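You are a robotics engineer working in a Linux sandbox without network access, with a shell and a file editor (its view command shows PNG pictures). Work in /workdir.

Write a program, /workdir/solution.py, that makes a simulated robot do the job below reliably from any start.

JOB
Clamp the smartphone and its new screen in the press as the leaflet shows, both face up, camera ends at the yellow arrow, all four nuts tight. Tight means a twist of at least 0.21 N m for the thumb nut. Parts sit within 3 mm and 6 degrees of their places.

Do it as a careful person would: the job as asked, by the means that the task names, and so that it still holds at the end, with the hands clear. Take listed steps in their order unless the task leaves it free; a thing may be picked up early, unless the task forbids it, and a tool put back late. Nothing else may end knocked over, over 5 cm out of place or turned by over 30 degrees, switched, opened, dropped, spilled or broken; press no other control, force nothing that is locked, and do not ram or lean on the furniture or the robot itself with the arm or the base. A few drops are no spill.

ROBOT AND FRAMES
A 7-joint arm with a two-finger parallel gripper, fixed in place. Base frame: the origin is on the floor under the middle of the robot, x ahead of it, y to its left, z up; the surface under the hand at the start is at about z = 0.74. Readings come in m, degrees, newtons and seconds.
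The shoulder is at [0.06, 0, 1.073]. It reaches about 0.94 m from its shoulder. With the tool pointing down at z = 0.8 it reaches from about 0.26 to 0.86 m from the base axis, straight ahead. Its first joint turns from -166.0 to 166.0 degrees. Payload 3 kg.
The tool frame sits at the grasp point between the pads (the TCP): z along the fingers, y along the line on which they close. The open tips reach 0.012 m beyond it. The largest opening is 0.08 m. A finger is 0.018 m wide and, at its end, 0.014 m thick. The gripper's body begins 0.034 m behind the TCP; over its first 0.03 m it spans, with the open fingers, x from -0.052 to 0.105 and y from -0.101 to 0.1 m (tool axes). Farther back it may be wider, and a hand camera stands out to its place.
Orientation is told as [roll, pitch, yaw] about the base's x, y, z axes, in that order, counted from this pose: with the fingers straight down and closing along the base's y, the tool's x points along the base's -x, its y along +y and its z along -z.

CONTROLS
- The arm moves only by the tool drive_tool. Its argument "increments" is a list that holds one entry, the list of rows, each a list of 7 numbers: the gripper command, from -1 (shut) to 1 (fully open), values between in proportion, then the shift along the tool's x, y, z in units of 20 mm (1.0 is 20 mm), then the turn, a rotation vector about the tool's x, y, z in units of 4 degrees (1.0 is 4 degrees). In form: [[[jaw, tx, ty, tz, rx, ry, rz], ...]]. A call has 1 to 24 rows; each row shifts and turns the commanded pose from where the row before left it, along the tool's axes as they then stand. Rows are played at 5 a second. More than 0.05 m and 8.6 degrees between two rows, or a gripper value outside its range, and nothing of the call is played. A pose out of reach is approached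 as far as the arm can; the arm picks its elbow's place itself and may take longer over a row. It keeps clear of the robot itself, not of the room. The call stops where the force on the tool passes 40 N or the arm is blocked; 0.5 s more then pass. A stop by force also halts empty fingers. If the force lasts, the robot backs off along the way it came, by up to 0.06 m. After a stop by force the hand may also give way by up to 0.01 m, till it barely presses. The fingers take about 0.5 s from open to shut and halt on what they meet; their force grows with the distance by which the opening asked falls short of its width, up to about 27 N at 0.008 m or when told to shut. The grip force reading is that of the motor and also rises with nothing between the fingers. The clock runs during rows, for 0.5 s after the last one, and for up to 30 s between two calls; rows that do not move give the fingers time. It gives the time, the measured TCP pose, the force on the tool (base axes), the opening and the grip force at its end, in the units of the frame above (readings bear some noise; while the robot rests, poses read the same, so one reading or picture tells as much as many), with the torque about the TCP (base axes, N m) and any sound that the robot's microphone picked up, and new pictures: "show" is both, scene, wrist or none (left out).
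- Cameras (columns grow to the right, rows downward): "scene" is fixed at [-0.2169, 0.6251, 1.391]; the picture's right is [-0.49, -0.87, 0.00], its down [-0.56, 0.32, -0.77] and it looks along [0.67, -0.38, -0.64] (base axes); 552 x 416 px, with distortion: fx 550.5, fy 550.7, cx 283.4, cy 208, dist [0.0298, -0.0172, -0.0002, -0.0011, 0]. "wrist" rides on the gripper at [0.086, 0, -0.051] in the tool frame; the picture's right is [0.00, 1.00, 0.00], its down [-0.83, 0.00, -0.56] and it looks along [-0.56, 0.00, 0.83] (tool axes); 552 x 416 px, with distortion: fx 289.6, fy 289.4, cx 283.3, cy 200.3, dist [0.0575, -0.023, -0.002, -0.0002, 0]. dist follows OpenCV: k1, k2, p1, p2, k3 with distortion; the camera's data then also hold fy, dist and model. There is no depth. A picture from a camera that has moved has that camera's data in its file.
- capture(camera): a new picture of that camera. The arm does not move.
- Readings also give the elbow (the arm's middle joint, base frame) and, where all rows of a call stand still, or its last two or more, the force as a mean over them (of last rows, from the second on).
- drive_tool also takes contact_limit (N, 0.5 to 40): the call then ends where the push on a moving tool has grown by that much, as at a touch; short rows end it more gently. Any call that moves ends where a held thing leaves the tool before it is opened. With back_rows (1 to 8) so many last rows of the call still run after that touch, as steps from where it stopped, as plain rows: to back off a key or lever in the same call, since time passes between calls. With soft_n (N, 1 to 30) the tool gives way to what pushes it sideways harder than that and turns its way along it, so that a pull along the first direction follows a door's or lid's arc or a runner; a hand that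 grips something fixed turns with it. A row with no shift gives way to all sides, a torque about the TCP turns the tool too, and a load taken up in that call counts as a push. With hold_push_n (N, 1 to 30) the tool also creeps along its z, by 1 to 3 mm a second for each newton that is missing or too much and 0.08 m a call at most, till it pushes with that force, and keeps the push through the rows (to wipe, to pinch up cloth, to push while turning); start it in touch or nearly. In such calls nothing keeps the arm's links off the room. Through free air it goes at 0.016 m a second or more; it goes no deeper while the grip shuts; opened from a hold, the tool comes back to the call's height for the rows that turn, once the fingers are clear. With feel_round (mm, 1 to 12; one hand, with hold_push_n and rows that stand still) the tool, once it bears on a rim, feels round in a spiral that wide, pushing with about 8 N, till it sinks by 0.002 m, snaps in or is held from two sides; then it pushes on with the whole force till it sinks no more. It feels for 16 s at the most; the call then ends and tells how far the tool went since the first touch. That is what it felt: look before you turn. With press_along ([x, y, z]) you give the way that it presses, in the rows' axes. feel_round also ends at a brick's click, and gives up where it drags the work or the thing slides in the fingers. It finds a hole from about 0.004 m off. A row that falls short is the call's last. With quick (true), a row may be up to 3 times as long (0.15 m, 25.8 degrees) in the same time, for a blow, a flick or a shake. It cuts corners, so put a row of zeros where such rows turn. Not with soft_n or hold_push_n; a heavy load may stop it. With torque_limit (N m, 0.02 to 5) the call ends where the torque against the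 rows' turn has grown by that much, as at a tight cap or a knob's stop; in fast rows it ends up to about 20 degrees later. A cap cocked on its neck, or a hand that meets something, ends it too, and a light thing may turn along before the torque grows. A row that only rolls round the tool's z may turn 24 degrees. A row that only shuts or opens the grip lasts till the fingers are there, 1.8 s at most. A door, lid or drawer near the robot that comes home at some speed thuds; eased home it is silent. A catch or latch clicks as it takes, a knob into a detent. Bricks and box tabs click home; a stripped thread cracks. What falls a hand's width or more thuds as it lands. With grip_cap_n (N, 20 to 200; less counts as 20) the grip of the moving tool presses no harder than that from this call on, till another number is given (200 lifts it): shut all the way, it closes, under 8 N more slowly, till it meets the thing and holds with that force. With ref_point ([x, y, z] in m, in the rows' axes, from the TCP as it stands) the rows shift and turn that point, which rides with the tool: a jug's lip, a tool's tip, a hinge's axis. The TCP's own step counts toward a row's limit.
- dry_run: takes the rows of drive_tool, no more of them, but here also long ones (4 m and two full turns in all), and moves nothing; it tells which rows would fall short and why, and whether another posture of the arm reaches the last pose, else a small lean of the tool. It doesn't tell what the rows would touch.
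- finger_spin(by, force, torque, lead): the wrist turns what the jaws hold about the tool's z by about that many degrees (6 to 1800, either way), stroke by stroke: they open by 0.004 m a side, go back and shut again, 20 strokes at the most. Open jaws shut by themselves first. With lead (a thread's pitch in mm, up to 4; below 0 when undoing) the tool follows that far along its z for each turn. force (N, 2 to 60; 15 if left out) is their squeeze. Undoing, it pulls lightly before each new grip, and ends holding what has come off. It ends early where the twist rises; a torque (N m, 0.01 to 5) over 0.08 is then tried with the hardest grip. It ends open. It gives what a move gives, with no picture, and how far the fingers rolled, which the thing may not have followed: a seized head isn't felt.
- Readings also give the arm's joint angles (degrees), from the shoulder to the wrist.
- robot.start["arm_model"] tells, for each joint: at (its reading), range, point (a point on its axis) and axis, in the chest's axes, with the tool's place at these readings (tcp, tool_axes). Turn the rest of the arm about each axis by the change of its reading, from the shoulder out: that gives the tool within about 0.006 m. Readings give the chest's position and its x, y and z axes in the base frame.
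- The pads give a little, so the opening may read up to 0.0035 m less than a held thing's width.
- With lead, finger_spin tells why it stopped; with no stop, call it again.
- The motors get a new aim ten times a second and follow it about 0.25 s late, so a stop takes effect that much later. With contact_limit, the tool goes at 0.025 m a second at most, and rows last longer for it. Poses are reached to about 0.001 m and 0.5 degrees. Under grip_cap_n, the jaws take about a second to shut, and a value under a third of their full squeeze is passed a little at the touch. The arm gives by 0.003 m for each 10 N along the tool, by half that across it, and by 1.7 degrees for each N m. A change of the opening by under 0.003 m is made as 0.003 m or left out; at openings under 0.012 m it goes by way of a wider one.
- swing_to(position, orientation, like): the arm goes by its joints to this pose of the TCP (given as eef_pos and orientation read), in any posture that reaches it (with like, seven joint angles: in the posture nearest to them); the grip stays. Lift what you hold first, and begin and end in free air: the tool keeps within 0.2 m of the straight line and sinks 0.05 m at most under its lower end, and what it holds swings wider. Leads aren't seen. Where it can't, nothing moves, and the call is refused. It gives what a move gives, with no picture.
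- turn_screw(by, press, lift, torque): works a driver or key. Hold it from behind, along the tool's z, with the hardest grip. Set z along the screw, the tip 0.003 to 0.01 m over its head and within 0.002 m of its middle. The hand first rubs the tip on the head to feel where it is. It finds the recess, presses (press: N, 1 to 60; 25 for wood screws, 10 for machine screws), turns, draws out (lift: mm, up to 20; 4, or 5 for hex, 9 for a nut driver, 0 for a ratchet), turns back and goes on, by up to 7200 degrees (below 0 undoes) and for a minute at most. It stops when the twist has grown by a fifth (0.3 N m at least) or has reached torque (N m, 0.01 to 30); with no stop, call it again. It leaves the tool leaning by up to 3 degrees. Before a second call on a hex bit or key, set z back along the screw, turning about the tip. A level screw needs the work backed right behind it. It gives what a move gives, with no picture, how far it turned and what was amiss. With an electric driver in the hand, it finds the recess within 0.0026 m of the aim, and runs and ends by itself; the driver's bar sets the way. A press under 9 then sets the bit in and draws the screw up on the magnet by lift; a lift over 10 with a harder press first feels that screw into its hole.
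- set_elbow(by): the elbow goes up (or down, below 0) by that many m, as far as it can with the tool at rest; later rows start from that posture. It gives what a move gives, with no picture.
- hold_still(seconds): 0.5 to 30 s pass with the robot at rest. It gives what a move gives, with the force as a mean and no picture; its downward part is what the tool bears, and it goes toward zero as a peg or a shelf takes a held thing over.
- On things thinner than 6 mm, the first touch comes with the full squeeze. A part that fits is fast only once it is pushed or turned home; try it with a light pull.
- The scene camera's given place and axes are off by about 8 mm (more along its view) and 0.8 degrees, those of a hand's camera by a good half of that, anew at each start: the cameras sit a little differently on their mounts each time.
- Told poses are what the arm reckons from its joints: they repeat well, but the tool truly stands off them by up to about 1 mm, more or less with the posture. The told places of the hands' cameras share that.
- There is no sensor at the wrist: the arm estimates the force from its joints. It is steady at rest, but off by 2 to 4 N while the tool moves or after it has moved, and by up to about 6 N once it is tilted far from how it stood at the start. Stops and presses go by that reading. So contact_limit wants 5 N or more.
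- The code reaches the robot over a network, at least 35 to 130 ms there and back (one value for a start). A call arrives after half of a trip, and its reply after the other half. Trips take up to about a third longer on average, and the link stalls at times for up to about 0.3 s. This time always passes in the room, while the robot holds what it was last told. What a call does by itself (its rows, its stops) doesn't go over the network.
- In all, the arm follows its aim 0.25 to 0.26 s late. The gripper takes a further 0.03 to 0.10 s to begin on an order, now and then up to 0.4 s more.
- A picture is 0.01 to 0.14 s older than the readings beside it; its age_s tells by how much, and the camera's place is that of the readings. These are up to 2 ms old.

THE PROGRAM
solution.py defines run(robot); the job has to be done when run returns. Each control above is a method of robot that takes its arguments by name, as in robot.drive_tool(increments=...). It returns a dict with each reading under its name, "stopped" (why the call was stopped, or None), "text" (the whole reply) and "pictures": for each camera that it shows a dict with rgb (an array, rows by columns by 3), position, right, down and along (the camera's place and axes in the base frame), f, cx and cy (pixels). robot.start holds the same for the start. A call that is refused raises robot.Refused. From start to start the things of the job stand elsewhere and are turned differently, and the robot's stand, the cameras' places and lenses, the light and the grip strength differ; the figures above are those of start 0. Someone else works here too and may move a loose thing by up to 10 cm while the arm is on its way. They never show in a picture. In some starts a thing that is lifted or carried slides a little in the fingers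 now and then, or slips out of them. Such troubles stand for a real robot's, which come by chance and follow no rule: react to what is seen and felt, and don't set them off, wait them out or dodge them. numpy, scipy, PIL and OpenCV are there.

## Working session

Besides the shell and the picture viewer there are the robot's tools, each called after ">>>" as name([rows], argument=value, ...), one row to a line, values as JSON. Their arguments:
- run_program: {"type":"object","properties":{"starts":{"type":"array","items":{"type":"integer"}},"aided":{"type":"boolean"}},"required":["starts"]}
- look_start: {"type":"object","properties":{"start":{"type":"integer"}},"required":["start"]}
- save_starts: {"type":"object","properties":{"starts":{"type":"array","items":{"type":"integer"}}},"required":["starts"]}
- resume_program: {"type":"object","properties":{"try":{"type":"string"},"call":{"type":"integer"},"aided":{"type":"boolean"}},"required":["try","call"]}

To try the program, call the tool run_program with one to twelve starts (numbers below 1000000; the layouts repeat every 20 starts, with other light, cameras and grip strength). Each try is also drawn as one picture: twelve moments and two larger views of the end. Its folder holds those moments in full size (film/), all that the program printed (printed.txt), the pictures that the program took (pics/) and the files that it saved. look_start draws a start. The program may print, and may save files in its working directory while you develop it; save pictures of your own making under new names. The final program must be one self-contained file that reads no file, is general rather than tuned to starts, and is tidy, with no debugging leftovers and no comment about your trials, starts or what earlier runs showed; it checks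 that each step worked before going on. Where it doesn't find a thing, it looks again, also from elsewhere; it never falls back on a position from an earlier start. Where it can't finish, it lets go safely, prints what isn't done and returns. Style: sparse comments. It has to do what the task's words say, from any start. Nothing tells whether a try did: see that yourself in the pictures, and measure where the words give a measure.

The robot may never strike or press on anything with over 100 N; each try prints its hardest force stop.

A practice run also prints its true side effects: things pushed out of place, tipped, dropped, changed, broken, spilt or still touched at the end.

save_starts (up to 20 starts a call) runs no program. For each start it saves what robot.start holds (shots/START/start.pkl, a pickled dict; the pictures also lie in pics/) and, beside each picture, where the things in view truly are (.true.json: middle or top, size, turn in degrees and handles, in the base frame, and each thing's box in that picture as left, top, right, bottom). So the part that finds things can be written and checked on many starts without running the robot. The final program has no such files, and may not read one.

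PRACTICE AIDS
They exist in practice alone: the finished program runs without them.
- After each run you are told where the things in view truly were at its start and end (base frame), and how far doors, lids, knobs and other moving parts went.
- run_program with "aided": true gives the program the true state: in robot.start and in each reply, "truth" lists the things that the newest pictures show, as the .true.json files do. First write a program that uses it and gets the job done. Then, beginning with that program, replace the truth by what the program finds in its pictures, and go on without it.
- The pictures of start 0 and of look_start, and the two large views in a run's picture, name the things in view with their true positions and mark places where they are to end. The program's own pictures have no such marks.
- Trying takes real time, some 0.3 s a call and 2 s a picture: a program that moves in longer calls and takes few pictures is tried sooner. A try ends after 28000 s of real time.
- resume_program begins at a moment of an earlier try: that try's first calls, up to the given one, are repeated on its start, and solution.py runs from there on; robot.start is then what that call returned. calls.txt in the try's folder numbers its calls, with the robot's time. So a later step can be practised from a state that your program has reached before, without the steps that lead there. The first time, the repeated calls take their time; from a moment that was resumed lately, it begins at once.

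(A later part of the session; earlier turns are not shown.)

>>> run_program(starts=[169,170,171,172,174,175,176,178,179,180,182,184])

```text
start 169: the program ran to its end; ended at 1718 s after 878 calls; force stops 0; side effects: none; picture: runs/054_start169/film.png
truly, at the start (base frame, m): end fence middle [0.587, -0.004, 0.75], turned 82.0 degrees; end fence middle [0.557, -0.195, 0.75], turned -67.0 degrees; red silicone pad middle [0.805, 0.128, 0.753], turned -90.0 degrees; open smartphone middle [0.716, 0.128, 0.754], turned -90.0 degrees; new screen middle [0.627, 0.128, 0.752], turned -90.0 degrees; green foam pad middle [0.783, -0.35, 0.753], turned -90.0 degrees; pressure block middle [0.694, -0.35, 0.755], turned -90.0 degrees; clamp bar middle [0.479, 0.004, 0.745], turned 4.0 degrees; clamp bar middle [0.542, -0.09, 0.745], turned 91.0 degrees; washer middle [0.545, 0.192, 0.752], turned -90.0 degrees; washer middle [0.545, 0.15, 0.752], turned -90.0 degrees; washer middle [0.545, 0.108, 0.752], turned -90.0 degrees; washer middle [0.545, 0.066, 0.752], turned -90.0 degrees; thumb nut middle [0.588, -0.333, 0.751], turned 73.0 degrees; thumb nut middle [0.605, -0.384, 0.751], turned -90.0 degrees; thumb nut middle [0.487, -0.305, 0.75], turned 133.0 degrees
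truly, at the end (base frame, m): end fence middle [0.717, -0.048, 0.766], turned 90.0 degrees; end fence middle [0.718, -0.182, 0.766], turned -90.0 degrees; red silicone pad middle [0.717, -0.114, 0.757], turned -90.0 degrees; open smartphone middle [0.717, -0.116, 0.762], turned -90.0 degrees; green foam pad middle [0.717, -0.114, 0.769], turned -90.0 degrees; pressure block middle [0.717, -0.115, 0.775], turned -90.0 degrees; clamp bar middle [0.718, -0.152, 0.784], turned -90.0 degrees; clamp bar middle [0.716, -0.078, 0.784], turned 90.0 degrees; thumb nut middle [0.767, -0.077, 0.798], turned -39.0 degrees; thumb nut middle [0.667, -0.077, 0.798], turned -148.0 degrees; thumb nut middle [0.667, -0.153, 0.798], turned -58.0 degrees; thumb nut middle [0.767, -0.153, 0.799], turned 27.0 degrees; parts mat middle [0.657, -0.35, 0.745], turned -90.0 degrees; leaflet middle [0.995, -0.159, 0.873], turned -81.0 degrees; parts mat middle [0.679, 0.128, 0.745], turned -90.0 degrees
Done: the press is assembled, and the nuts take [0.6  0.62 0.6  0.54] N m.

start 170: the program ran to its end; ended at 1269 s after 686 calls; force stops 0; side effects: none; picture: runs/054_start170/film.png
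truly, at the start (base frame, m): end fence middle [0.31, 0.337, 0.75], turned 126.0 degrees; end fence middle [0.514, 0.209, 0.75], turned -46.0 degrees; red silicone pad middle [0.422, 0.628, 0.753], turned -50.0 degrees; open smartphone middle [0.355, 0.57, 0.754], turned -50.0 degrees; new screen middle [0.287, 0.512, 0.752], turned -50.0 degrees; green foam pad middle [0.737, 0.269, 0.753], turned -46.0 degrees; pressure block middle [0.673, 0.207, 0.755], turned -46.0 degrees; clamp bar middle [0.379, 0.266, 0.745], turned 70.0 degrees; clamp bar middle [0.426, 0.353, 0.745], turned 48.0 degrees; washer middle [0.184, 0.507, 0.752], turned -50.0 degrees; washer middle [0.211, 0.475, 0.752], turned -50.0 degrees; washer middle [0.238, 0.443, 0.752], turned -50.0 degrees; washer middle [0.266, 0.411, 0.752], turned -50.0 degrees; thumb nut middle [0.594, 0.289, 0.747], turned -34.0 degrees; thumb nut middle [0.623, 0.113, 0.751], turned -46.0 degrees; thumb nut middle [0.471, 0.143, 0.747], turned 86.0 degrees
truly, at the end (base frame, m): end fence middle [0.471, 0.473, 0.766], turned 135.0 degrees; end fence middle [0.565, 0.379, 0.766], turned -45.0 degrees; open smartphone middle [0.517, 0.425, 0.763], turned -45.0 degrees; green foam pad middle [0.518, 0.426, 0.771], turned -45.0 degrees; pressure block middle [0.517, 0.426, 0.777], turned -45.0 degrees; clamp bar middle [0.545, 0.398, 0.786], turned -45.0 degrees; clamp bar middle [0.491, 0.453, 0.786], turned -45.0 degrees; washer middle [0.455, 0.418, 0.792], turned -79.0 degrees; washer middle [0.58, 0.434, 0.792], turned -80.0 degrees; washer middle [0.514, 0.364, 0.799], turned -88.0 degrees; washer middle [0.526, 0.488, 0.792], turned -79.0 degrees; thumb nut middle [0.594, 0.289, 0.747], turned -34.0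 degrees; thumb nut middle [0.623, 0.113, 0.751], turned -46.0 degrees; thumb nut middle [0.471, 0.143, 0.747], turned 86.0 degrees; thumb nut middle [0.54, 0.1, 0.751], turned -178.0 degrees; steel barrel middle [0.15, 0.744, 0.896], turned -45.0 degrees
Not done: washer, nut, nut, nut, nut, tightening the nuts. Reason: no washer was found.

start 171: the program ran to its end; ended at 1632 s after 722 calls; force stops 1, the hardest at 40 N; side effects: none; picture: runs/054_start171/film.png
truly, at the start (base frame, m): end fence middle [0.311, 0.346, 0.75], turned 127.0 degrees; end fence middle [0.395, 0.22, 0.75], turned -53.0 degrees; red silicone pad middle [0.362, 0.607, 0.753], turned -47.0 degrees; open smartphone middle [0.297, 0.546, 0.754], turned -47.0 degrees; new screen middle [0.232, 0.486, 0.752], turned -47.0 degrees; green foam pad middle [0.707, 0.261, 0.753], turned -42.0 degrees; pressure block middle [0.648, 0.195, 0.755], turned -42.0 degrees; clamp bar middle [0.355, 0.257, 0.745], turned 132.0 degrees; clamp bar middle [0.43, 0.328, 0.745], turned -138.0 degrees; washer middle [0.129, 0.477, 0.752], turned -47.0 degrees; washer middle [0.157, 0.446, 0.752], turned -47.0 degrees; washer middle [0.186, 0.415, 0.752], turned -47.0 degrees; washer middle [0.214, 0.384, 0.752], turned -47.0 degrees; thumb nut middle [0.527, 0.154, 0.751], turned -70.0 degrees; thumb nut middle [0.505, 0.052, 0.751], turned 68.0 degrees; thumb nut middle [0.553, 0.001, 0.75], turned -98.0 degrees
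truly, at the end (base frame, m): end fence middle [0.435, 0.437, 0.766], turned 135.0 degrees; end fence middle [0.529, 0.343, 0.766], turned -45.0 degrees; open smartphone middle [0.481, 0.39, 0.762], turned -45.0 degrees; green foam pad middle [0.481, 0.39, 0.77], turned -45.0 degrees; pressure block middle [0.482, 0.39, 0.775], turned -44.0 degrees; clamp bar middle [0.454, 0.417, 0.784], turned 135.0 degrees; clamp bar middle [0.51, 0.364, 0.785], turned 135.0 degrees; thumb nut middle [0.491, 0.453, 0.798], turned 161.0 degrees; thumb nut middle [0.544, 0.399, 0.799], turned 64.0 degrees; thumb nut middle [0.42, 0.382, 0.799], turned 89.0 degrees; thumb nut middle [0.474, 0.328, 0.799], turned -42.0 degrees; parts mat middle [0.623, 0.168, 0.745], turned -42.0 degrees; leaflet middle [0.699, 0.573, 0.873], turned -47.0 degrees; parts mat middle [0.27, 0.521, 0.745], turned -47.0 degrees
Done: the press is assembled, and the nuts take [0.42 0.41 0.31 0.55] N m.

start 172: the program ran to its end; ended at 1615 s after 702 calls; force stops 0; side effects: none; picture: runs/054_start172/film.png
truly, at the start (base frame, m): end fence middle [0.366, 0.345, 0.75], turned -62.0 degrees; end fence middle [0.511, 0.157, 0.75], turned -47.0 degrees; red silicone pad middle [0.441, 0.62, 0.753], turned -42.0 degrees; open smartphone middle [0.381, 0.555, 0.754], turned -42.0 degrees; new screen middle [0.321, 0.489, 0.752], turned -42.0 degrees; green foam pad middle [0.787, 0.245, 0.753], turned -46.0 degrees; pressure block middle [0.723, 0.184, 0.755], turned -46.0 degrees; clamp bar middle [0.404, 0.2, 0.745], turned 47.0 degrees; clamp bar middle [0.441, 0.266, 0.745], turned 46.0 degrees; washer middle [0.219, 0.471, 0.752], turned -42.0 degrees; washer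 middle [0.25, 0.442, 0.752], turned -42.0 degrees; washer middle [0.281, 0.414, 0.752], turned -42.0 degrees; washer middle [0.312, 0.386, 0.752], turned -42.0 degrees; thumb nut middle [0.581, 0.238, 0.747], turned 173.0 degrees; thumb nut middle [0.649, 0.105, 0.751], turned 23.0 degrees; thumb nut middle [0.541, 0.076, 0.75], turned -68.0 degrees
truly, at the end (base frame, m): end fence middle [0.506, 0.438, 0.766], turned 135.0 degrees; end fence middle [0.601, 0.343, 0.766], turned -45.0 degrees; red silicone pad middle [0.554, 0.39, 0.757], turned -45.0 degrees; open smartphone middle [0.553, 0.391, 0.762], turned -45.0 degrees; green foam pad middle [0.554, 0.39, 0.769], turned -45.0 degrees; pressure block middle [0.554, 0.39, 0.775], turned -44.0 degrees; clamp bar middle [0.581, 0.363, 0.784], turned -45.0 degrees; clamp bar middle [0.526, 0.417, 0.784], turned -45.0 degrees; thumb nut middle [0.491, 0.382, 0.798], turned 121.0 degrees; thumb nut middle [0.615, 0.399, 0.798], turned -1.0 degrees; thumb nut middle [0.544, 0.328, 0.798], turned 102.0 degrees; thumb nut middle [0.561, 0.453, 0.798], turned 133.0 degrees; leaflet middle [0.785, 0.477, 0.873], turned -44.0 degrees; parts mat middle [0.696, 0.159, 0.745], turned -46.0 degrees; parts mat middle [0.356, 0.527, 0.745], turned -42.0 degrees
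Done: the press is assembled, and the nuts take [0.56 0.4  0.49 0.29] N m.

start 174: the program ran to its end; ended at 1702 s after 781 calls; force stops 0; side effects: none; picture: runs/054_start174/film.png
truly, at the start (base frame, m): end fence middle [0.144, 0.648, 0.75], turned 90.0 degrees; end fence middle [0.443, 0.267, 0.75], turned -45.0 degrees; red silicone pad middle [0.373, 0.645, 0.753], turned -50.0 degrees; open smartphone middle [0.305, 0.587, 0.754], turned -50.0 degrees; new screen middle [0.237, 0.529, 0.752], turned -50.0 degrees; green foam pad middle [0.672, 0.338, 0.753], turned -45.0 degrees; pressure block middle [0.609, 0.275, 0.755], turned -45.0 degrees; clamp bar middle [0.312, 0.308, 0.745], turned 60.0 degrees; clamp bar middle [0.39, 0.345, 0.745], turned 28.0 degrees; washer middle [0.134, 0.524, 0.752], turned -50.0 degrees; washer middle [0.161, 0.492, 0.752], turned -50.0 degrees; washer middle [0.189, 0.46, 0.752], turned -50.0 degrees; washer middle [0.216, 0.428, 0.752], turned -50.0 degrees; thumb nut middle [0.492, 0.247, 0.751], turned 122.0 degrees; thumb nut middle [0.593, 0.204, 0.751], turned 134.0 degrees; thumb nut middle [0.435, 0.173, 0.751], turned 1.0 degrees
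truly, at the end (base frame, m): end fence middle [0.529, 0.414, 0.766], turned -45.0 degrees; end fence middle [0.435, 0.508, 0.766], turned 135.0 degrees; open smartphone middle [0.482, 0.461, 0.763], turned -45.0 degrees; green foam pad middle [0.481, 0.461, 0.771], turned -46.0 degrees; pressure block middle [0.481, 0.461, 0.777], turned -45.0 degrees; clamp bar middle [0.455, 0.488, 0.786], turned -45.0 degrees; clamp bar middle [0.509, 0.434, 0.786], turned -46.0 degrees; thumb nut middle [0.544, 0.47, 0.8], turned 81.0 degrees; thumb nut middle [0.42, 0.453, 0.8], turned 121.0 degrees; thumb nut middle [0.491, 0.523, 0.8], turned -13.0 degrees; thumb nut middle [0.474, 0.399, 0.8], turned -14.0 degrees; parts mat middle [0.583, 0.249, 0.745], turned -45.0 degrees; leaflet middle [0.71, 0.599, 0.873], turned -47.0 degrees; parts mat middle [0.277, 0.563, 0.745], turned -50.0 degrees
Done: the press is assembled, and the nuts take [0.24 0.27 0.22 0.31] N m.

start 175: the program ran to its end; ended at 1628 s after 753 calls; force stops 0; side effects: none; picture: runs/054_start175/film.png
truly, at the start (base frame, m): end fence middle [0.169, 0.566, 0.75], turned 128.0 degrees; end fence middle [0.383, 0.258, 0.75], turned 35.0 degrees; red silicone pad middle [0.417, 0.574, 0.753], turned -46.0 degrees; open smartphone middle [0.353, 0.512, 0.754], turned -46.0 degrees; new screen middle [0.289, 0.451, 0.752], turned -46.0 degrees; green foam pad middle [0.761, 0.286, 0.753], turned -42.0 degrees; pressure block middle [0.702, 0.22, 0.755], turned -42.0 degrees; clamp bar middle [0.657, 0.429, 0.745], turned -128.0 degrees; clamp bar middle [0.481, 0.2, 0.745], turned 112.0 degrees; washer middle [0.186, 0.439, 0.752], turned -46.0 degrees; washer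 middle [0.215, 0.409, 0.752], turned -46.0 degrees; washer middle [0.244, 0.379, 0.752], turned -46.0 degrees; washer middle [0.274, 0.349, 0.752], turned -46.0 degrees; thumb nut middle [0.633, 0.153, 0.751], turned 59.0 degrees; thumb nut middle [0.757, 0.101, 0.747], turned -45.0 degrees; thumb nut middle [0.639, 0.043, 0.751], turned 117.0 degrees
truly, at the end (base frame, m): end fence middle [0.506, 0.438, 0.766], turned 135.0 degrees; end fence middle [0.6, 0.343, 0.766], turned -45.0 degrees; red silicone pad middle [0.553, 0.39, 0.758], turned -45.0 degrees; open smartphone middle [0.552, 0.392, 0.763], turned -45.0 degrees; new screen middle [0.552, 0.391, 0.768], turned -45.0 degrees; green foam pad middle [0.553, 0.391, 0.771], turned -45.0 degrees; pressure block middle [0.553, 0.391, 0.777], turned -45.0 degrees; clamp bar middle [0.58, 0.364, 0.786], turned 135.0 degrees; clamp bar middle [0.526, 0.418, 0.786], turned 135.0 degrees; thumb nut middle [0.615, 0.399, 0.8], turned 18.0 degrees; thumb nut middle [0.561, 0.453, 0.8], turned -54.0 degrees; thumb nut middle [0.491, 0.382, 0.8], turned 86.0 degrees; thumb nut middle [0.544, 0.328, 0.8], turned 40.0 degrees; parts mat middle [0.678, 0.193, 0.745], turned -42.0 degrees; leaflet middle [0.758, 0.518, 0.873], turned -46.0 degrees; parts mat middle [0.326, 0.487, 0.745], turned -46.0 degrees
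Done: the press is assembled, and the nuts take [0.48 0.39 0.53 0.45] N m.

start 176: the program ran to its end; ended at 1520 s after 693 calls; force stops 0; side effects: none; picture: runs/054_start176/film.png
truly, at the start (base frame, m): end fence middle [0.198, 0.634, 0.75], turned 160.0 degrees; end fence middle [0.496, 0.256, 0.75], turned -58.0 degrees; red silicone pad middle [0.434, 0.645, 0.753], turned -43.0 degrees; open smartphone middle [0.374, 0.58, 0.754], turned -43.0 degrees; new screen middle [0.313, 0.515, 0.752], turned -43.0 degrees; green foam pad middle [0.777, 0.338, 0.753], turned -42.0 degrees; pressure block middle [0.718, 0.272, 0.755], turned -42.0 degrees; clamp bar middle [0.402, 0.316, 0.745], turned 12.0 degrees; clamp bar middle [0.477, 0.38, 0.745], turned 46.0 degrees; washer middle [0.211, 0.498, 0.752], turned -43.0 degrees; washer middle [0.242, 0.469, 0.752], turned -43.0 degrees; washer middle [0.272, 0.44, 0.752], turned -43.0 degrees; washer middle [0.303, 0.412, 0.752], turned -43.0 degrees; thumb nut middle [0.563, 0.306, 0.747], turned 91.0 degrees; thumb nut middle [0.688, 0.21, 0.751], turned 93.0 degrees; thumb nut middle [0.55, 0.187, 0.751], turned -47.0 degrees
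truly, at the end (base frame, m): end fence middle [0.506, 0.508, 0.766], turned 135.0 degrees; end fence middle [0.6, 0.414, 0.766], turned -45.0 degrees; red silicone pad middle [0.553, 0.462, 0.757], turned -45.0 degrees; open smartphone middle [0.554, 0.461, 0.762], turned -45.0 degrees; green foam pad middle [0.553, 0.461, 0.769], turned -45.0 degrees; pressure block middle [0.553, 0.46, 0.775], turned -45.0 degrees; clamp bar middle [0.526, 0.487, 0.784], turned -45.0 degrees; clamp bar middle [0.58, 0.434, 0.784], turned -44.0 degrees; thumb nut middle [0.615, 0.47, 0.798], turned -20.0 degrees; thumb nut middle [0.491, 0.453, 0.798], turned 45.0 degrees; thumb nut middle [0.561, 0.523, 0.799], turned -17.0 degrees; thumb nut middle [0.544, 0.399, 0.798], turned 101.0 degrees; parts mat middle [0.693, 0.244, 0.745], turned -42.0 degrees; leaflet middle [0.768, 0.593, 0.873], turned -42.0 degrees; parts mat middle [0.348, 0.553, 0.745], turned -43.0 degrees
Done: the press is assembled, and the nuts take [0.39 0.27 0.35 0.29] N m.

start 178: the program ran to its end; ended at 1716 s after 751 calls; force stops 0; side effects: none; picture: runs/054_start178/film.png
truly, at the start (base frame, m): end fence middle [0.467, 0.276, 0.75], turned 48.0 degrees; end fence middle [0.553, 0.235, 0.75], turned -81.0 degrees; red silicone pad middle [0.529, 0.67, 0.753], turned -43.0 degrees; open smartphone middle [0.468, 0.605, 0.754], turned -43.0 degrees; new screen middle [0.407, 0.54, 0.752], turned -43.0 degrees; green foam pad middle [0.836, 0.342, 0.753], turned -45.0 degrees; pressure block middle [0.773, 0.279, 0.755], turned -45.0 degrees; clamp bar middle [0.459, 0.363, 0.745], turned 39.0 degrees; clamp bar middle [0.55, 0.377, 0.745], turned -119.0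 degrees; washer middle [0.305, 0.523, 0.752], turned -43.0 degrees; washer middle [0.335, 0.494, 0.752], turned -43.0 degrees; washer middle [0.366, 0.466, 0.752], turned -43.0 degrees; washer middle [0.397, 0.437, 0.752], turned -43.0 degrees; thumb nut middle [0.701, 0.265, 0.751], turned 152.0 degrees; thumb nut middle [0.827, 0.198, 0.747], turned -7.0 degrees; thumb nut middle [0.638, 0.192, 0.751], turned -45.0 degrees
truly, at the end (base frame, m): end fence middle [0.671, 0.415, 0.766], turned -45.0 degrees; end fence middle [0.576, 0.509, 0.766], turned 135.0 degrees; red silicone pad middle [0.623, 0.462, 0.757], turned -44.0 degrees; open smartphone middle [0.624, 0.461, 0.762], turned -45.0 degrees; new screen middle [0.623, 0.462, 0.766], turned -45.0 degrees; green foam pad middle [0.623, 0.462, 0.769], turned -45.0 degrees; pressure block middle [0.623, 0.462, 0.775], turned -45.0 degrees; clamp bar middle [0.597, 0.488, 0.784], turned -45.0 degrees; clamp bar middle [0.65, 0.434, 0.784], turned 135.0 degrees; thumb nut middle [0.632, 0.524, 0.798], turned 133.0 degrees; thumb nut middle [0.615, 0.399, 0.798], turned -8.0 degrees; thumb nut middle [0.686, 0.47, 0.798], turned -68.0 degrees; thumb nut middle [0.561, 0.453, 0.798], turned 172.0 degrees; parts mat middle [0.747, 0.253, 0.745], turned -45.0 degrees; parts mat middle [0.443, 0.579, 0.745], turned -43.0 degrees; leaflet middle [0.867, 0.601, 0.873], turned -39.0 degrees
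Done: the press is assembled, and the nuts take [0.55 0.52 0.58 0.54] N m.

start 179: the program ran to its end; ended at 1660 s after 770 calls; force stops 0; side effects: none; picture: runs/054_start179/film.png
truly, at the start (base frame, m): end fence middle [0.133, 0.637, 0.75], turned 45.0 degrees; end fence middle [0.42, 0.339, 0.75], turned -138.0 degrees; red silicone pad middle [0.422, 0.716, 0.753], turned -45.0 degrees; open smartphone middle [0.36, 0.653, 0.754], turned -45.0 degrees; new screen middle [0.297, 0.591, 0.752], turned -45.0 degrees; green foam pad middle [0.786, 0.41, 0.753], turned -43.0 degrees; pressure block middle [0.726, 0.344, 0.755], turned -43.0 degrees; clamp bar middle [0.464, 0.395, 0.745], turned 54.0 degrees; clamp bar middle [0.466, 0.483, 0.745], turned -151.0 degrees; washer middle [0.194, 0.577, 0.752], turned -45.0 degrees; washer middle [0.224, 0.547, 0.752], turned -45.0 degrees; washer middle [0.253, 0.518, 0.752], turned -45.0 degrees; washer middle [0.283, 0.488, 0.752], turned -45.0 degrees; thumb nut middle [0.522, 0.407, 0.747], turned -132.0 degrees; thumb nut middle [0.666, 0.267, 0.751], turned -25.0 degrees; thumb nut middle [0.562, 0.345, 0.747], turned -64.0 degrees
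truly, at the end (base frame, m): end fence middle [0.6, 0.485, 0.766], turned -45.0 degrees; end fence middle [0.505, 0.579, 0.766], turned 135.0 degrees; red silicone pad middle [0.553, 0.531, 0.757], turned -45.0 degrees; open smartphone middle [0.553, 0.532, 0.762], turned -45.0 degrees; green foam pad middle [0.552, 0.532, 0.769], turned -44.0 degrees; pressure block middle [0.552, 0.532, 0.775], turned -44.0 degrees; clamp bar middle [0.527, 0.559, 0.784], turned -45.0 degrees; clamp bar middle [0.58, 0.506, 0.784], turned 134.0 degrees; thumb nut middle [0.561, 0.594, 0.798], turned 21.0 degrees; thumb nut middle [0.615, 0.54, 0.798], turned -84.0 degrees; thumb nut middle [0.544, 0.47, 0.798], turned 24.0 degrees; thumb nut middle [0.491, 0.523, 0.798], turned -47.0 degrees; parts mat middle [0.701, 0.317, 0.745], turned -43.0 degrees; leaflet middle [0.727, 0.704, 0.873], turned -42.0 degrees; parts mat middle [0.333, 0.627, 0.745], turned -45.0 degrees
Done: the press is assembled, and the nuts take [0.37 0.41 0.34 0.33] N m.

start 180: the program ran to its end; ended at 1507 s after 685 calls; force stops 0; side effects: none; picture: runs/054_start180/film.png
truly, at the start (base frame, m): end fence middle [0.357, 0.33, 0.75], turned -104.0 degrees; end fence middle [0.441, 0.267, 0.75], turned -166.0 degrees; red silicone pad middle [0.402, 0.572, 0.753], turned -46.0 degrees; open smartphone middle [0.337, 0.51, 0.754], turned -46.0 degrees; new screen middle [0.273, 0.449, 0.752], turned -46.0 degrees; green foam pad middle [0.746, 0.238, 0.753], turned -50.0 degrees; pressure block middle [0.679, 0.181, 0.755], turned -50.0 degrees; clamp bar middle [0.388, 0.125, 0.745], turned 39.0 degrees; clamp bar middle [0.305, 0.246, 0.745], turned 52.0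 degrees; washer middle [0.17, 0.438, 0.752], turned -46.0 degrees; washer middle [0.199, 0.408, 0.752], turned -46.0 degrees; washer middle [0.228, 0.377, 0.752], turned -46.0 degrees; washer middle [0.257, 0.347, 0.752], turned -46.0 degrees; thumb nut middle [0.466, 0.185, 0.747], turned 141.0 degrees; thumb nut middle [0.576, 0.099, 0.751], turned 144.0 degrees; thumb nut middle [0.517, 0.125, 0.751], turned 127.0 degrees
truly, at the end (base frame, m): end fence middle [0.47, 0.403, 0.766], turned 135.0 degrees; end fence middle [0.565, 0.308, 0.766], turned -45.0 degrees; red silicone pad middle [0.517, 0.355, 0.757], turned -45.0 degrees; open smartphone middle [0.517, 0.355, 0.762], turned -45.0 degrees; new screen middle [0.517, 0.356, 0.766], turned -45.0 degrees; green foam pad middle [0.517, 0.356, 0.769], turned -45.0 degrees; pressure block middle [0.518, 0.356, 0.775], turned -45.0 degrees; clamp bar middle [0.491, 0.383, 0.784], turned -45.0 degrees; clamp bar middle [0.544, 0.328, 0.785], turned -45.0 degrees; thumb nut middle [0.58, 0.364, 0.798], turned 61.0 degrees; thumb nut middle [0.526, 0.417, 0.798], turned -32.0 degrees; thumb nut middle [0.509, 0.293, 0.799], turned 158.0 degrees; thumb nut middle [0.455, 0.347, 0.798], turned 38.0 degrees; parts mat middle [0.651, 0.157, 0.745], turned -50.0 degrees; leaflet middle [0.723, 0.552, 0.873], turned -38.0 degrees; parts mat middle [0.31, 0.485, 0.745], turned -46.0 degrees
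Done: the press is assembled, and the nuts take [0.38 0.41 0.42 0.46] N m.

start 182: the program ran to its end; ended at 1832 s after 819 calls; force stops 0; side effects: none; picture: runs/054_start182/film.png
truly, at the start (base frame, m): end fence middle [0.095, 0.623, 0.75], turned -60.0 degrees; end fence middle [0.345, 0.348, 0.75], turned 75.0 degrees; red silicone pad middle [0.341, 0.648, 0.753], turned -46.0 degrees; open smartphone middle [0.277, 0.586, 0.754], turned -46.0 degrees; new screen middle [0.213, 0.524, 0.752], turned -46.0 degrees; green foam pad middle [0.664, 0.265, 0.753], turned -46.0 degrees; pressure block middle [0.6, 0.203, 0.755], turned -46.0 degrees; clamp bar middle [0.305, 0.269, 0.745], turned 67.0 degrees; clamp bar middle [0.562, 0.426, 0.745], turned -141.0 degrees; washer middle [0.111, 0.512, 0.752], turned -46.0 degrees; washer middle [0.14, 0.482, 0.752], turned -46.0 degrees; washer middle [0.169, 0.452, 0.752], turned -46.0 degrees; washer middle [0.199, 0.422, 0.752], turned -46.0 degrees; thumb nut middle [0.476, 0.266, 0.747], turned -31.0 degrees; thumb nut middle [0.48, 0.128, 0.751], turned -68.0 degrees; thumb nut middle [0.396, 0.226, 0.747], turned 147.0 degrees
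truly, at the end (base frame, m): end fence middle [0.494, 0.379, 0.766], turned -46.0 degrees; end fence middle [0.4, 0.473, 0.766], turned 135.0 degrees; red silicone pad middle [0.446, 0.426, 0.757], turned -45.0 degrees; open smartphone middle [0.447, 0.427, 0.762], turned -45.0 degrees; new screen middle [0.447, 0.426, 0.766], turned -45.0 degrees; green foam pad middle [0.447, 0.426, 0.769], turned -45.0 degrees; pressure block middle [0.447, 0.427, 0.775], turned -45.0 degrees; clamp bar middle [0.421, 0.453, 0.784], turned -45.0 degrees; clamp bar middle [0.475, 0.399, 0.784], turned 134.0 degrees; thumb nut middle [0.455, 0.488, 0.798], turned -120.0 degrees; thumb nut middle [0.438, 0.363, 0.798], turned 139.0 degrees; thumb nut middle [0.385, 0.417, 0.798], turned 126.0 degrees; thumb nut middle [0.509, 0.434, 0.798], turned -104.0 degrees; parts mat middle [0.573, 0.178, 0.745], turned -46.0 degrees; leaflet middle [0.679, 0.559, 0.873], turned -43.0 degrees; parts mat middle [0.251, 0.561, 0.745], turned -46.0 degrees
Done: the press is assembled, and the nuts take [0.46 0.42 0.43 0.4 ] N m.

start 184: the program ran to its end; ended at 1566 s after 702 calls; force stops 0; side effects: none; picture: runs/054_start184/film.png
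truly, at the start (base frame, m): end fence middle [0.326, 0.458, 0.75], turned -131.0 degrees; end fence middle [0.528, 0.427, 0.75], turned 47.0 degrees; red silicone pad middle [0.373, 0.764, 0.753], turned -43.0 degrees; open smartphone middle [0.313, 0.698, 0.754], turned -43.0 degrees; new screen middle [0.252, 0.633, 0.752], turned -43.0 degrees; green foam pad middle [0.757, 0.425, 0.753], turned -46.0 degrees; pressure block middle [0.694, 0.363, 0.755], turned -46.0 degrees; clamp bar middle [0.41, 0.361, 0.745], turned 52.0 degrees; clamp bar middle [0.431, 0.437, 0.745], turned 54.0 degrees; washer middle [0.15, 0.615, 0.752], turned -43.0 degrees; washer middle [0.181, 0.587, 0.752], turned -43.0 degrees; washer middle [0.212, 0.558, 0.752], turned -43.0 degrees; washer middle [0.243, 0.53, 0.752], turned -43.0 degrees; thumb nut middle [0.606, 0.325, 0.751], turned -46.0 degrees; thumb nut middle [0.62, 0.214, 0.751], turned 68.0 degrees; thumb nut middle [0.511, 0.367, 0.747], turned 125.0 degrees
truly, at the end (base frame, m): end fence middle [0.564, 0.52, 0.766], turned -45.0 degrees; end fence middle [0.47, 0.615, 0.766], turned 135.0 degrees; red silicone pad middle [0.517, 0.567, 0.758], turned -45.0 degrees; open smartphone middle [0.517, 0.567, 0.763], turned -45.0 degrees; new screen middle [0.518, 0.567, 0.768], turned -46.0 degrees; green foam pad middle [0.518, 0.567, 0.771], turned -45.0 degrees; pressure block middle [0.518, 0.567, 0.777], turned -46.0 degrees; clamp bar middle [0.491, 0.594, 0.786], turned -45.0 degrees; clamp bar middle [0.544, 0.541, 0.786], turned -46.0 degrees; thumb nut middle [0.58, 0.576, 0.8], turned -53.0 degrees; thumb nut middle [0.509, 0.505, 0.8], turned 24.0 degrees; thumb nut middle [0.526, 0.63, 0.8],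 turned 91.0 degrees; thumb nut middle [0.455, 0.559, 0.8], turned -84.0 degrees; leaflet middle [0.742, 0.671, 0.873], turned -44.0 degrees; parts mat middle [0.667, 0.337, 0.745], turned -46.0 degrees; parts mat middle [0.288, 0.671, 0.745], turned -43.0 degrees
Done: the press is assembled, and the nuts take [0.38 0.4  0.35 0.37] N m.
```

```bash
cd /workdir; cmp solution.py final_v1.py && echo same; ls runs/054_start170/pics | wc -l; grep -n "stopped\|thud\|left the tool" runs/054_start170/calls.txt | cut -c1-200 | tail -12; sed -n '1,3p' runs/054_start170/calls.txt | cut -c1-200; grep -n "passed its limit" runs/054_start171/calls.txt | cut -c1-250
```

```text
same
526
1 0.1 s capture
2 0.2 s capture
3 0.3 s capture
```

View /workdir/runs/054_start170/film.png

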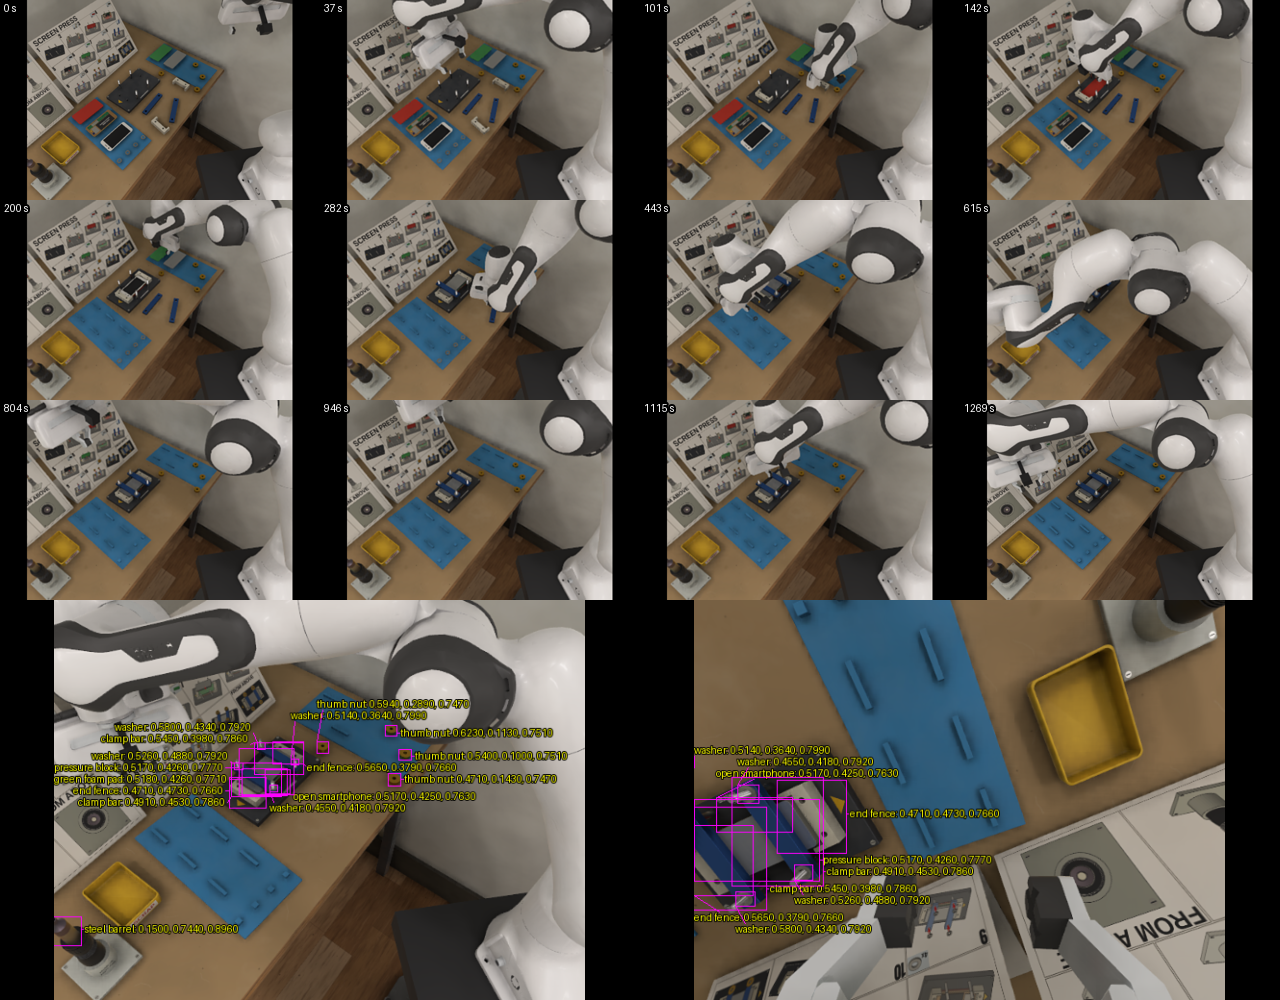

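```bash
cd /workdir && cmp solution.py final_v1.py && wc -l solution.py && grep -n "DEV\|open(\|pickle\|np.load\|imread" solution.py; ls runs/054_start170 && cat runs/054_start170/printed.txt && ls runs/054_start170/pics | tail -40 && tail -80 runs/054_start170/calls.txt
```

```text
1732 solution.py
calls.txt
film
film.png
pics
printed.txt
solution.py
Not done: washer, nut, nut, nut, nut, tightening the nuts. Reason: no washer was found.
700_wrist.json
700_wrist.png
702_wrist.json
702_wrist.png
704_wrist.json
704_wrist.png
706_wrist.json
706_wrist.png
708_wrist.json
708_wrist.png
710_wrist.json
710_wrist.png
712_wrist.json
712_wrist.png
714_wrist.json
714_wrist.png
717_wrist.json
717_wrist.png
719_wrist.json
719_wrist.png
721_wrist.json
721_wrist.png
723_wrist.json
723_wrist.png
725_wrist.json
725_wrist.png
727_wrist.json
727_wrist.png
729_wrist.json
729_wrist.png
731_wrist.json
731_wrist.png
734_wrist.json
734_wrist.png
736_wrist.json
736_wrist.png
738_wrist.json
738_wrist.png
740_wrist.json
740_wrist.png
607 1098.8 s capture
608 1101.3 s drive_tool
609 1101.4 s capture
610 1104.0 s drive_tool
611 1104.2 s capture
612 1107.2 s drive_tool
613 1107.3 s capture
614 1110.4 s drive_tool
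615 1110.5 s capture
616 1114.7 s drive_tool
617 1114.8 s capture
618 1117.9 s drive_tool
619 1118.0 s capture
620 1120.8 s drive_tool
621 1121.0 s capture
622 1123.8 s drive_tool
623 1123.9 s capture
624 1127.0 s drive_tool
625 1127.1 s capture
626 1129.7 s drive_tool
627 1129.9 s capture
628 1150.2 s drive_tool
629 1150.4 s capture
630 1152.8 s drive_tool
631 1153.0 s capture
632 1155.6 s drive_tool
633 1155.7 s capture
634 1158.8 s drive_tool
635 1158.9 s capture
636 1161.9 s drive_tool
637 1162.0 s capture
638 1166.2 s drive_tool
639 1166.3 s capture
640 1175.0 s drive_tool
641 1175.1 s capture
642 1177.5 s drive_tool
643 1177.6 s capture
644 1180.3 s drive_tool
645 1180.4 s capture
646 1183.4 s drive_tool
647 1183.6 s capture
648 1186.8 s drive_tool
649 1186.9 s capture
650 1190.9 s drive_tool
651 1191.0 s capture
652 1194.1 s drive_tool
653 1194.2 s capture
654 1197.1 s drive_tool
655 1197.2 s capture
656 1200.1 s drive_tool
657 1200.2 s capture
658 1203.2 s drive_tool
659 1203.3 s capture
660 1204.3 s set_elbow
661 1206.9 s drive_tool
662 1207.0 s capture
663 1217.2 s drive_tool
664 1217.3 s capture
665 1219.7 s drive_tool
666 1219.8 s capture
667 1222.5 s drive_tool
668 1222.6 s capture
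669 1225.7 s drive_tool
670 1225.8 s capture
671 1228.8 s drive_tool
672 1229.0 s capture
673 1233.3 s drive_tool
674 1233.4 s capture
675 1236.4 s drive_tool
676 1236.6 s capture
677 1239.4 s drive_tool
678 1239.5 s capture
679 1242.4 s drive_tool
680 1242.5 s capture
681 1245.5 s drive_tool
682 1245.7 s capture
683 1248.3 s drive_tool
684 1248.4 s capture
685 1267.2 s drive_tool
686 1268.6 s drive_tool
```

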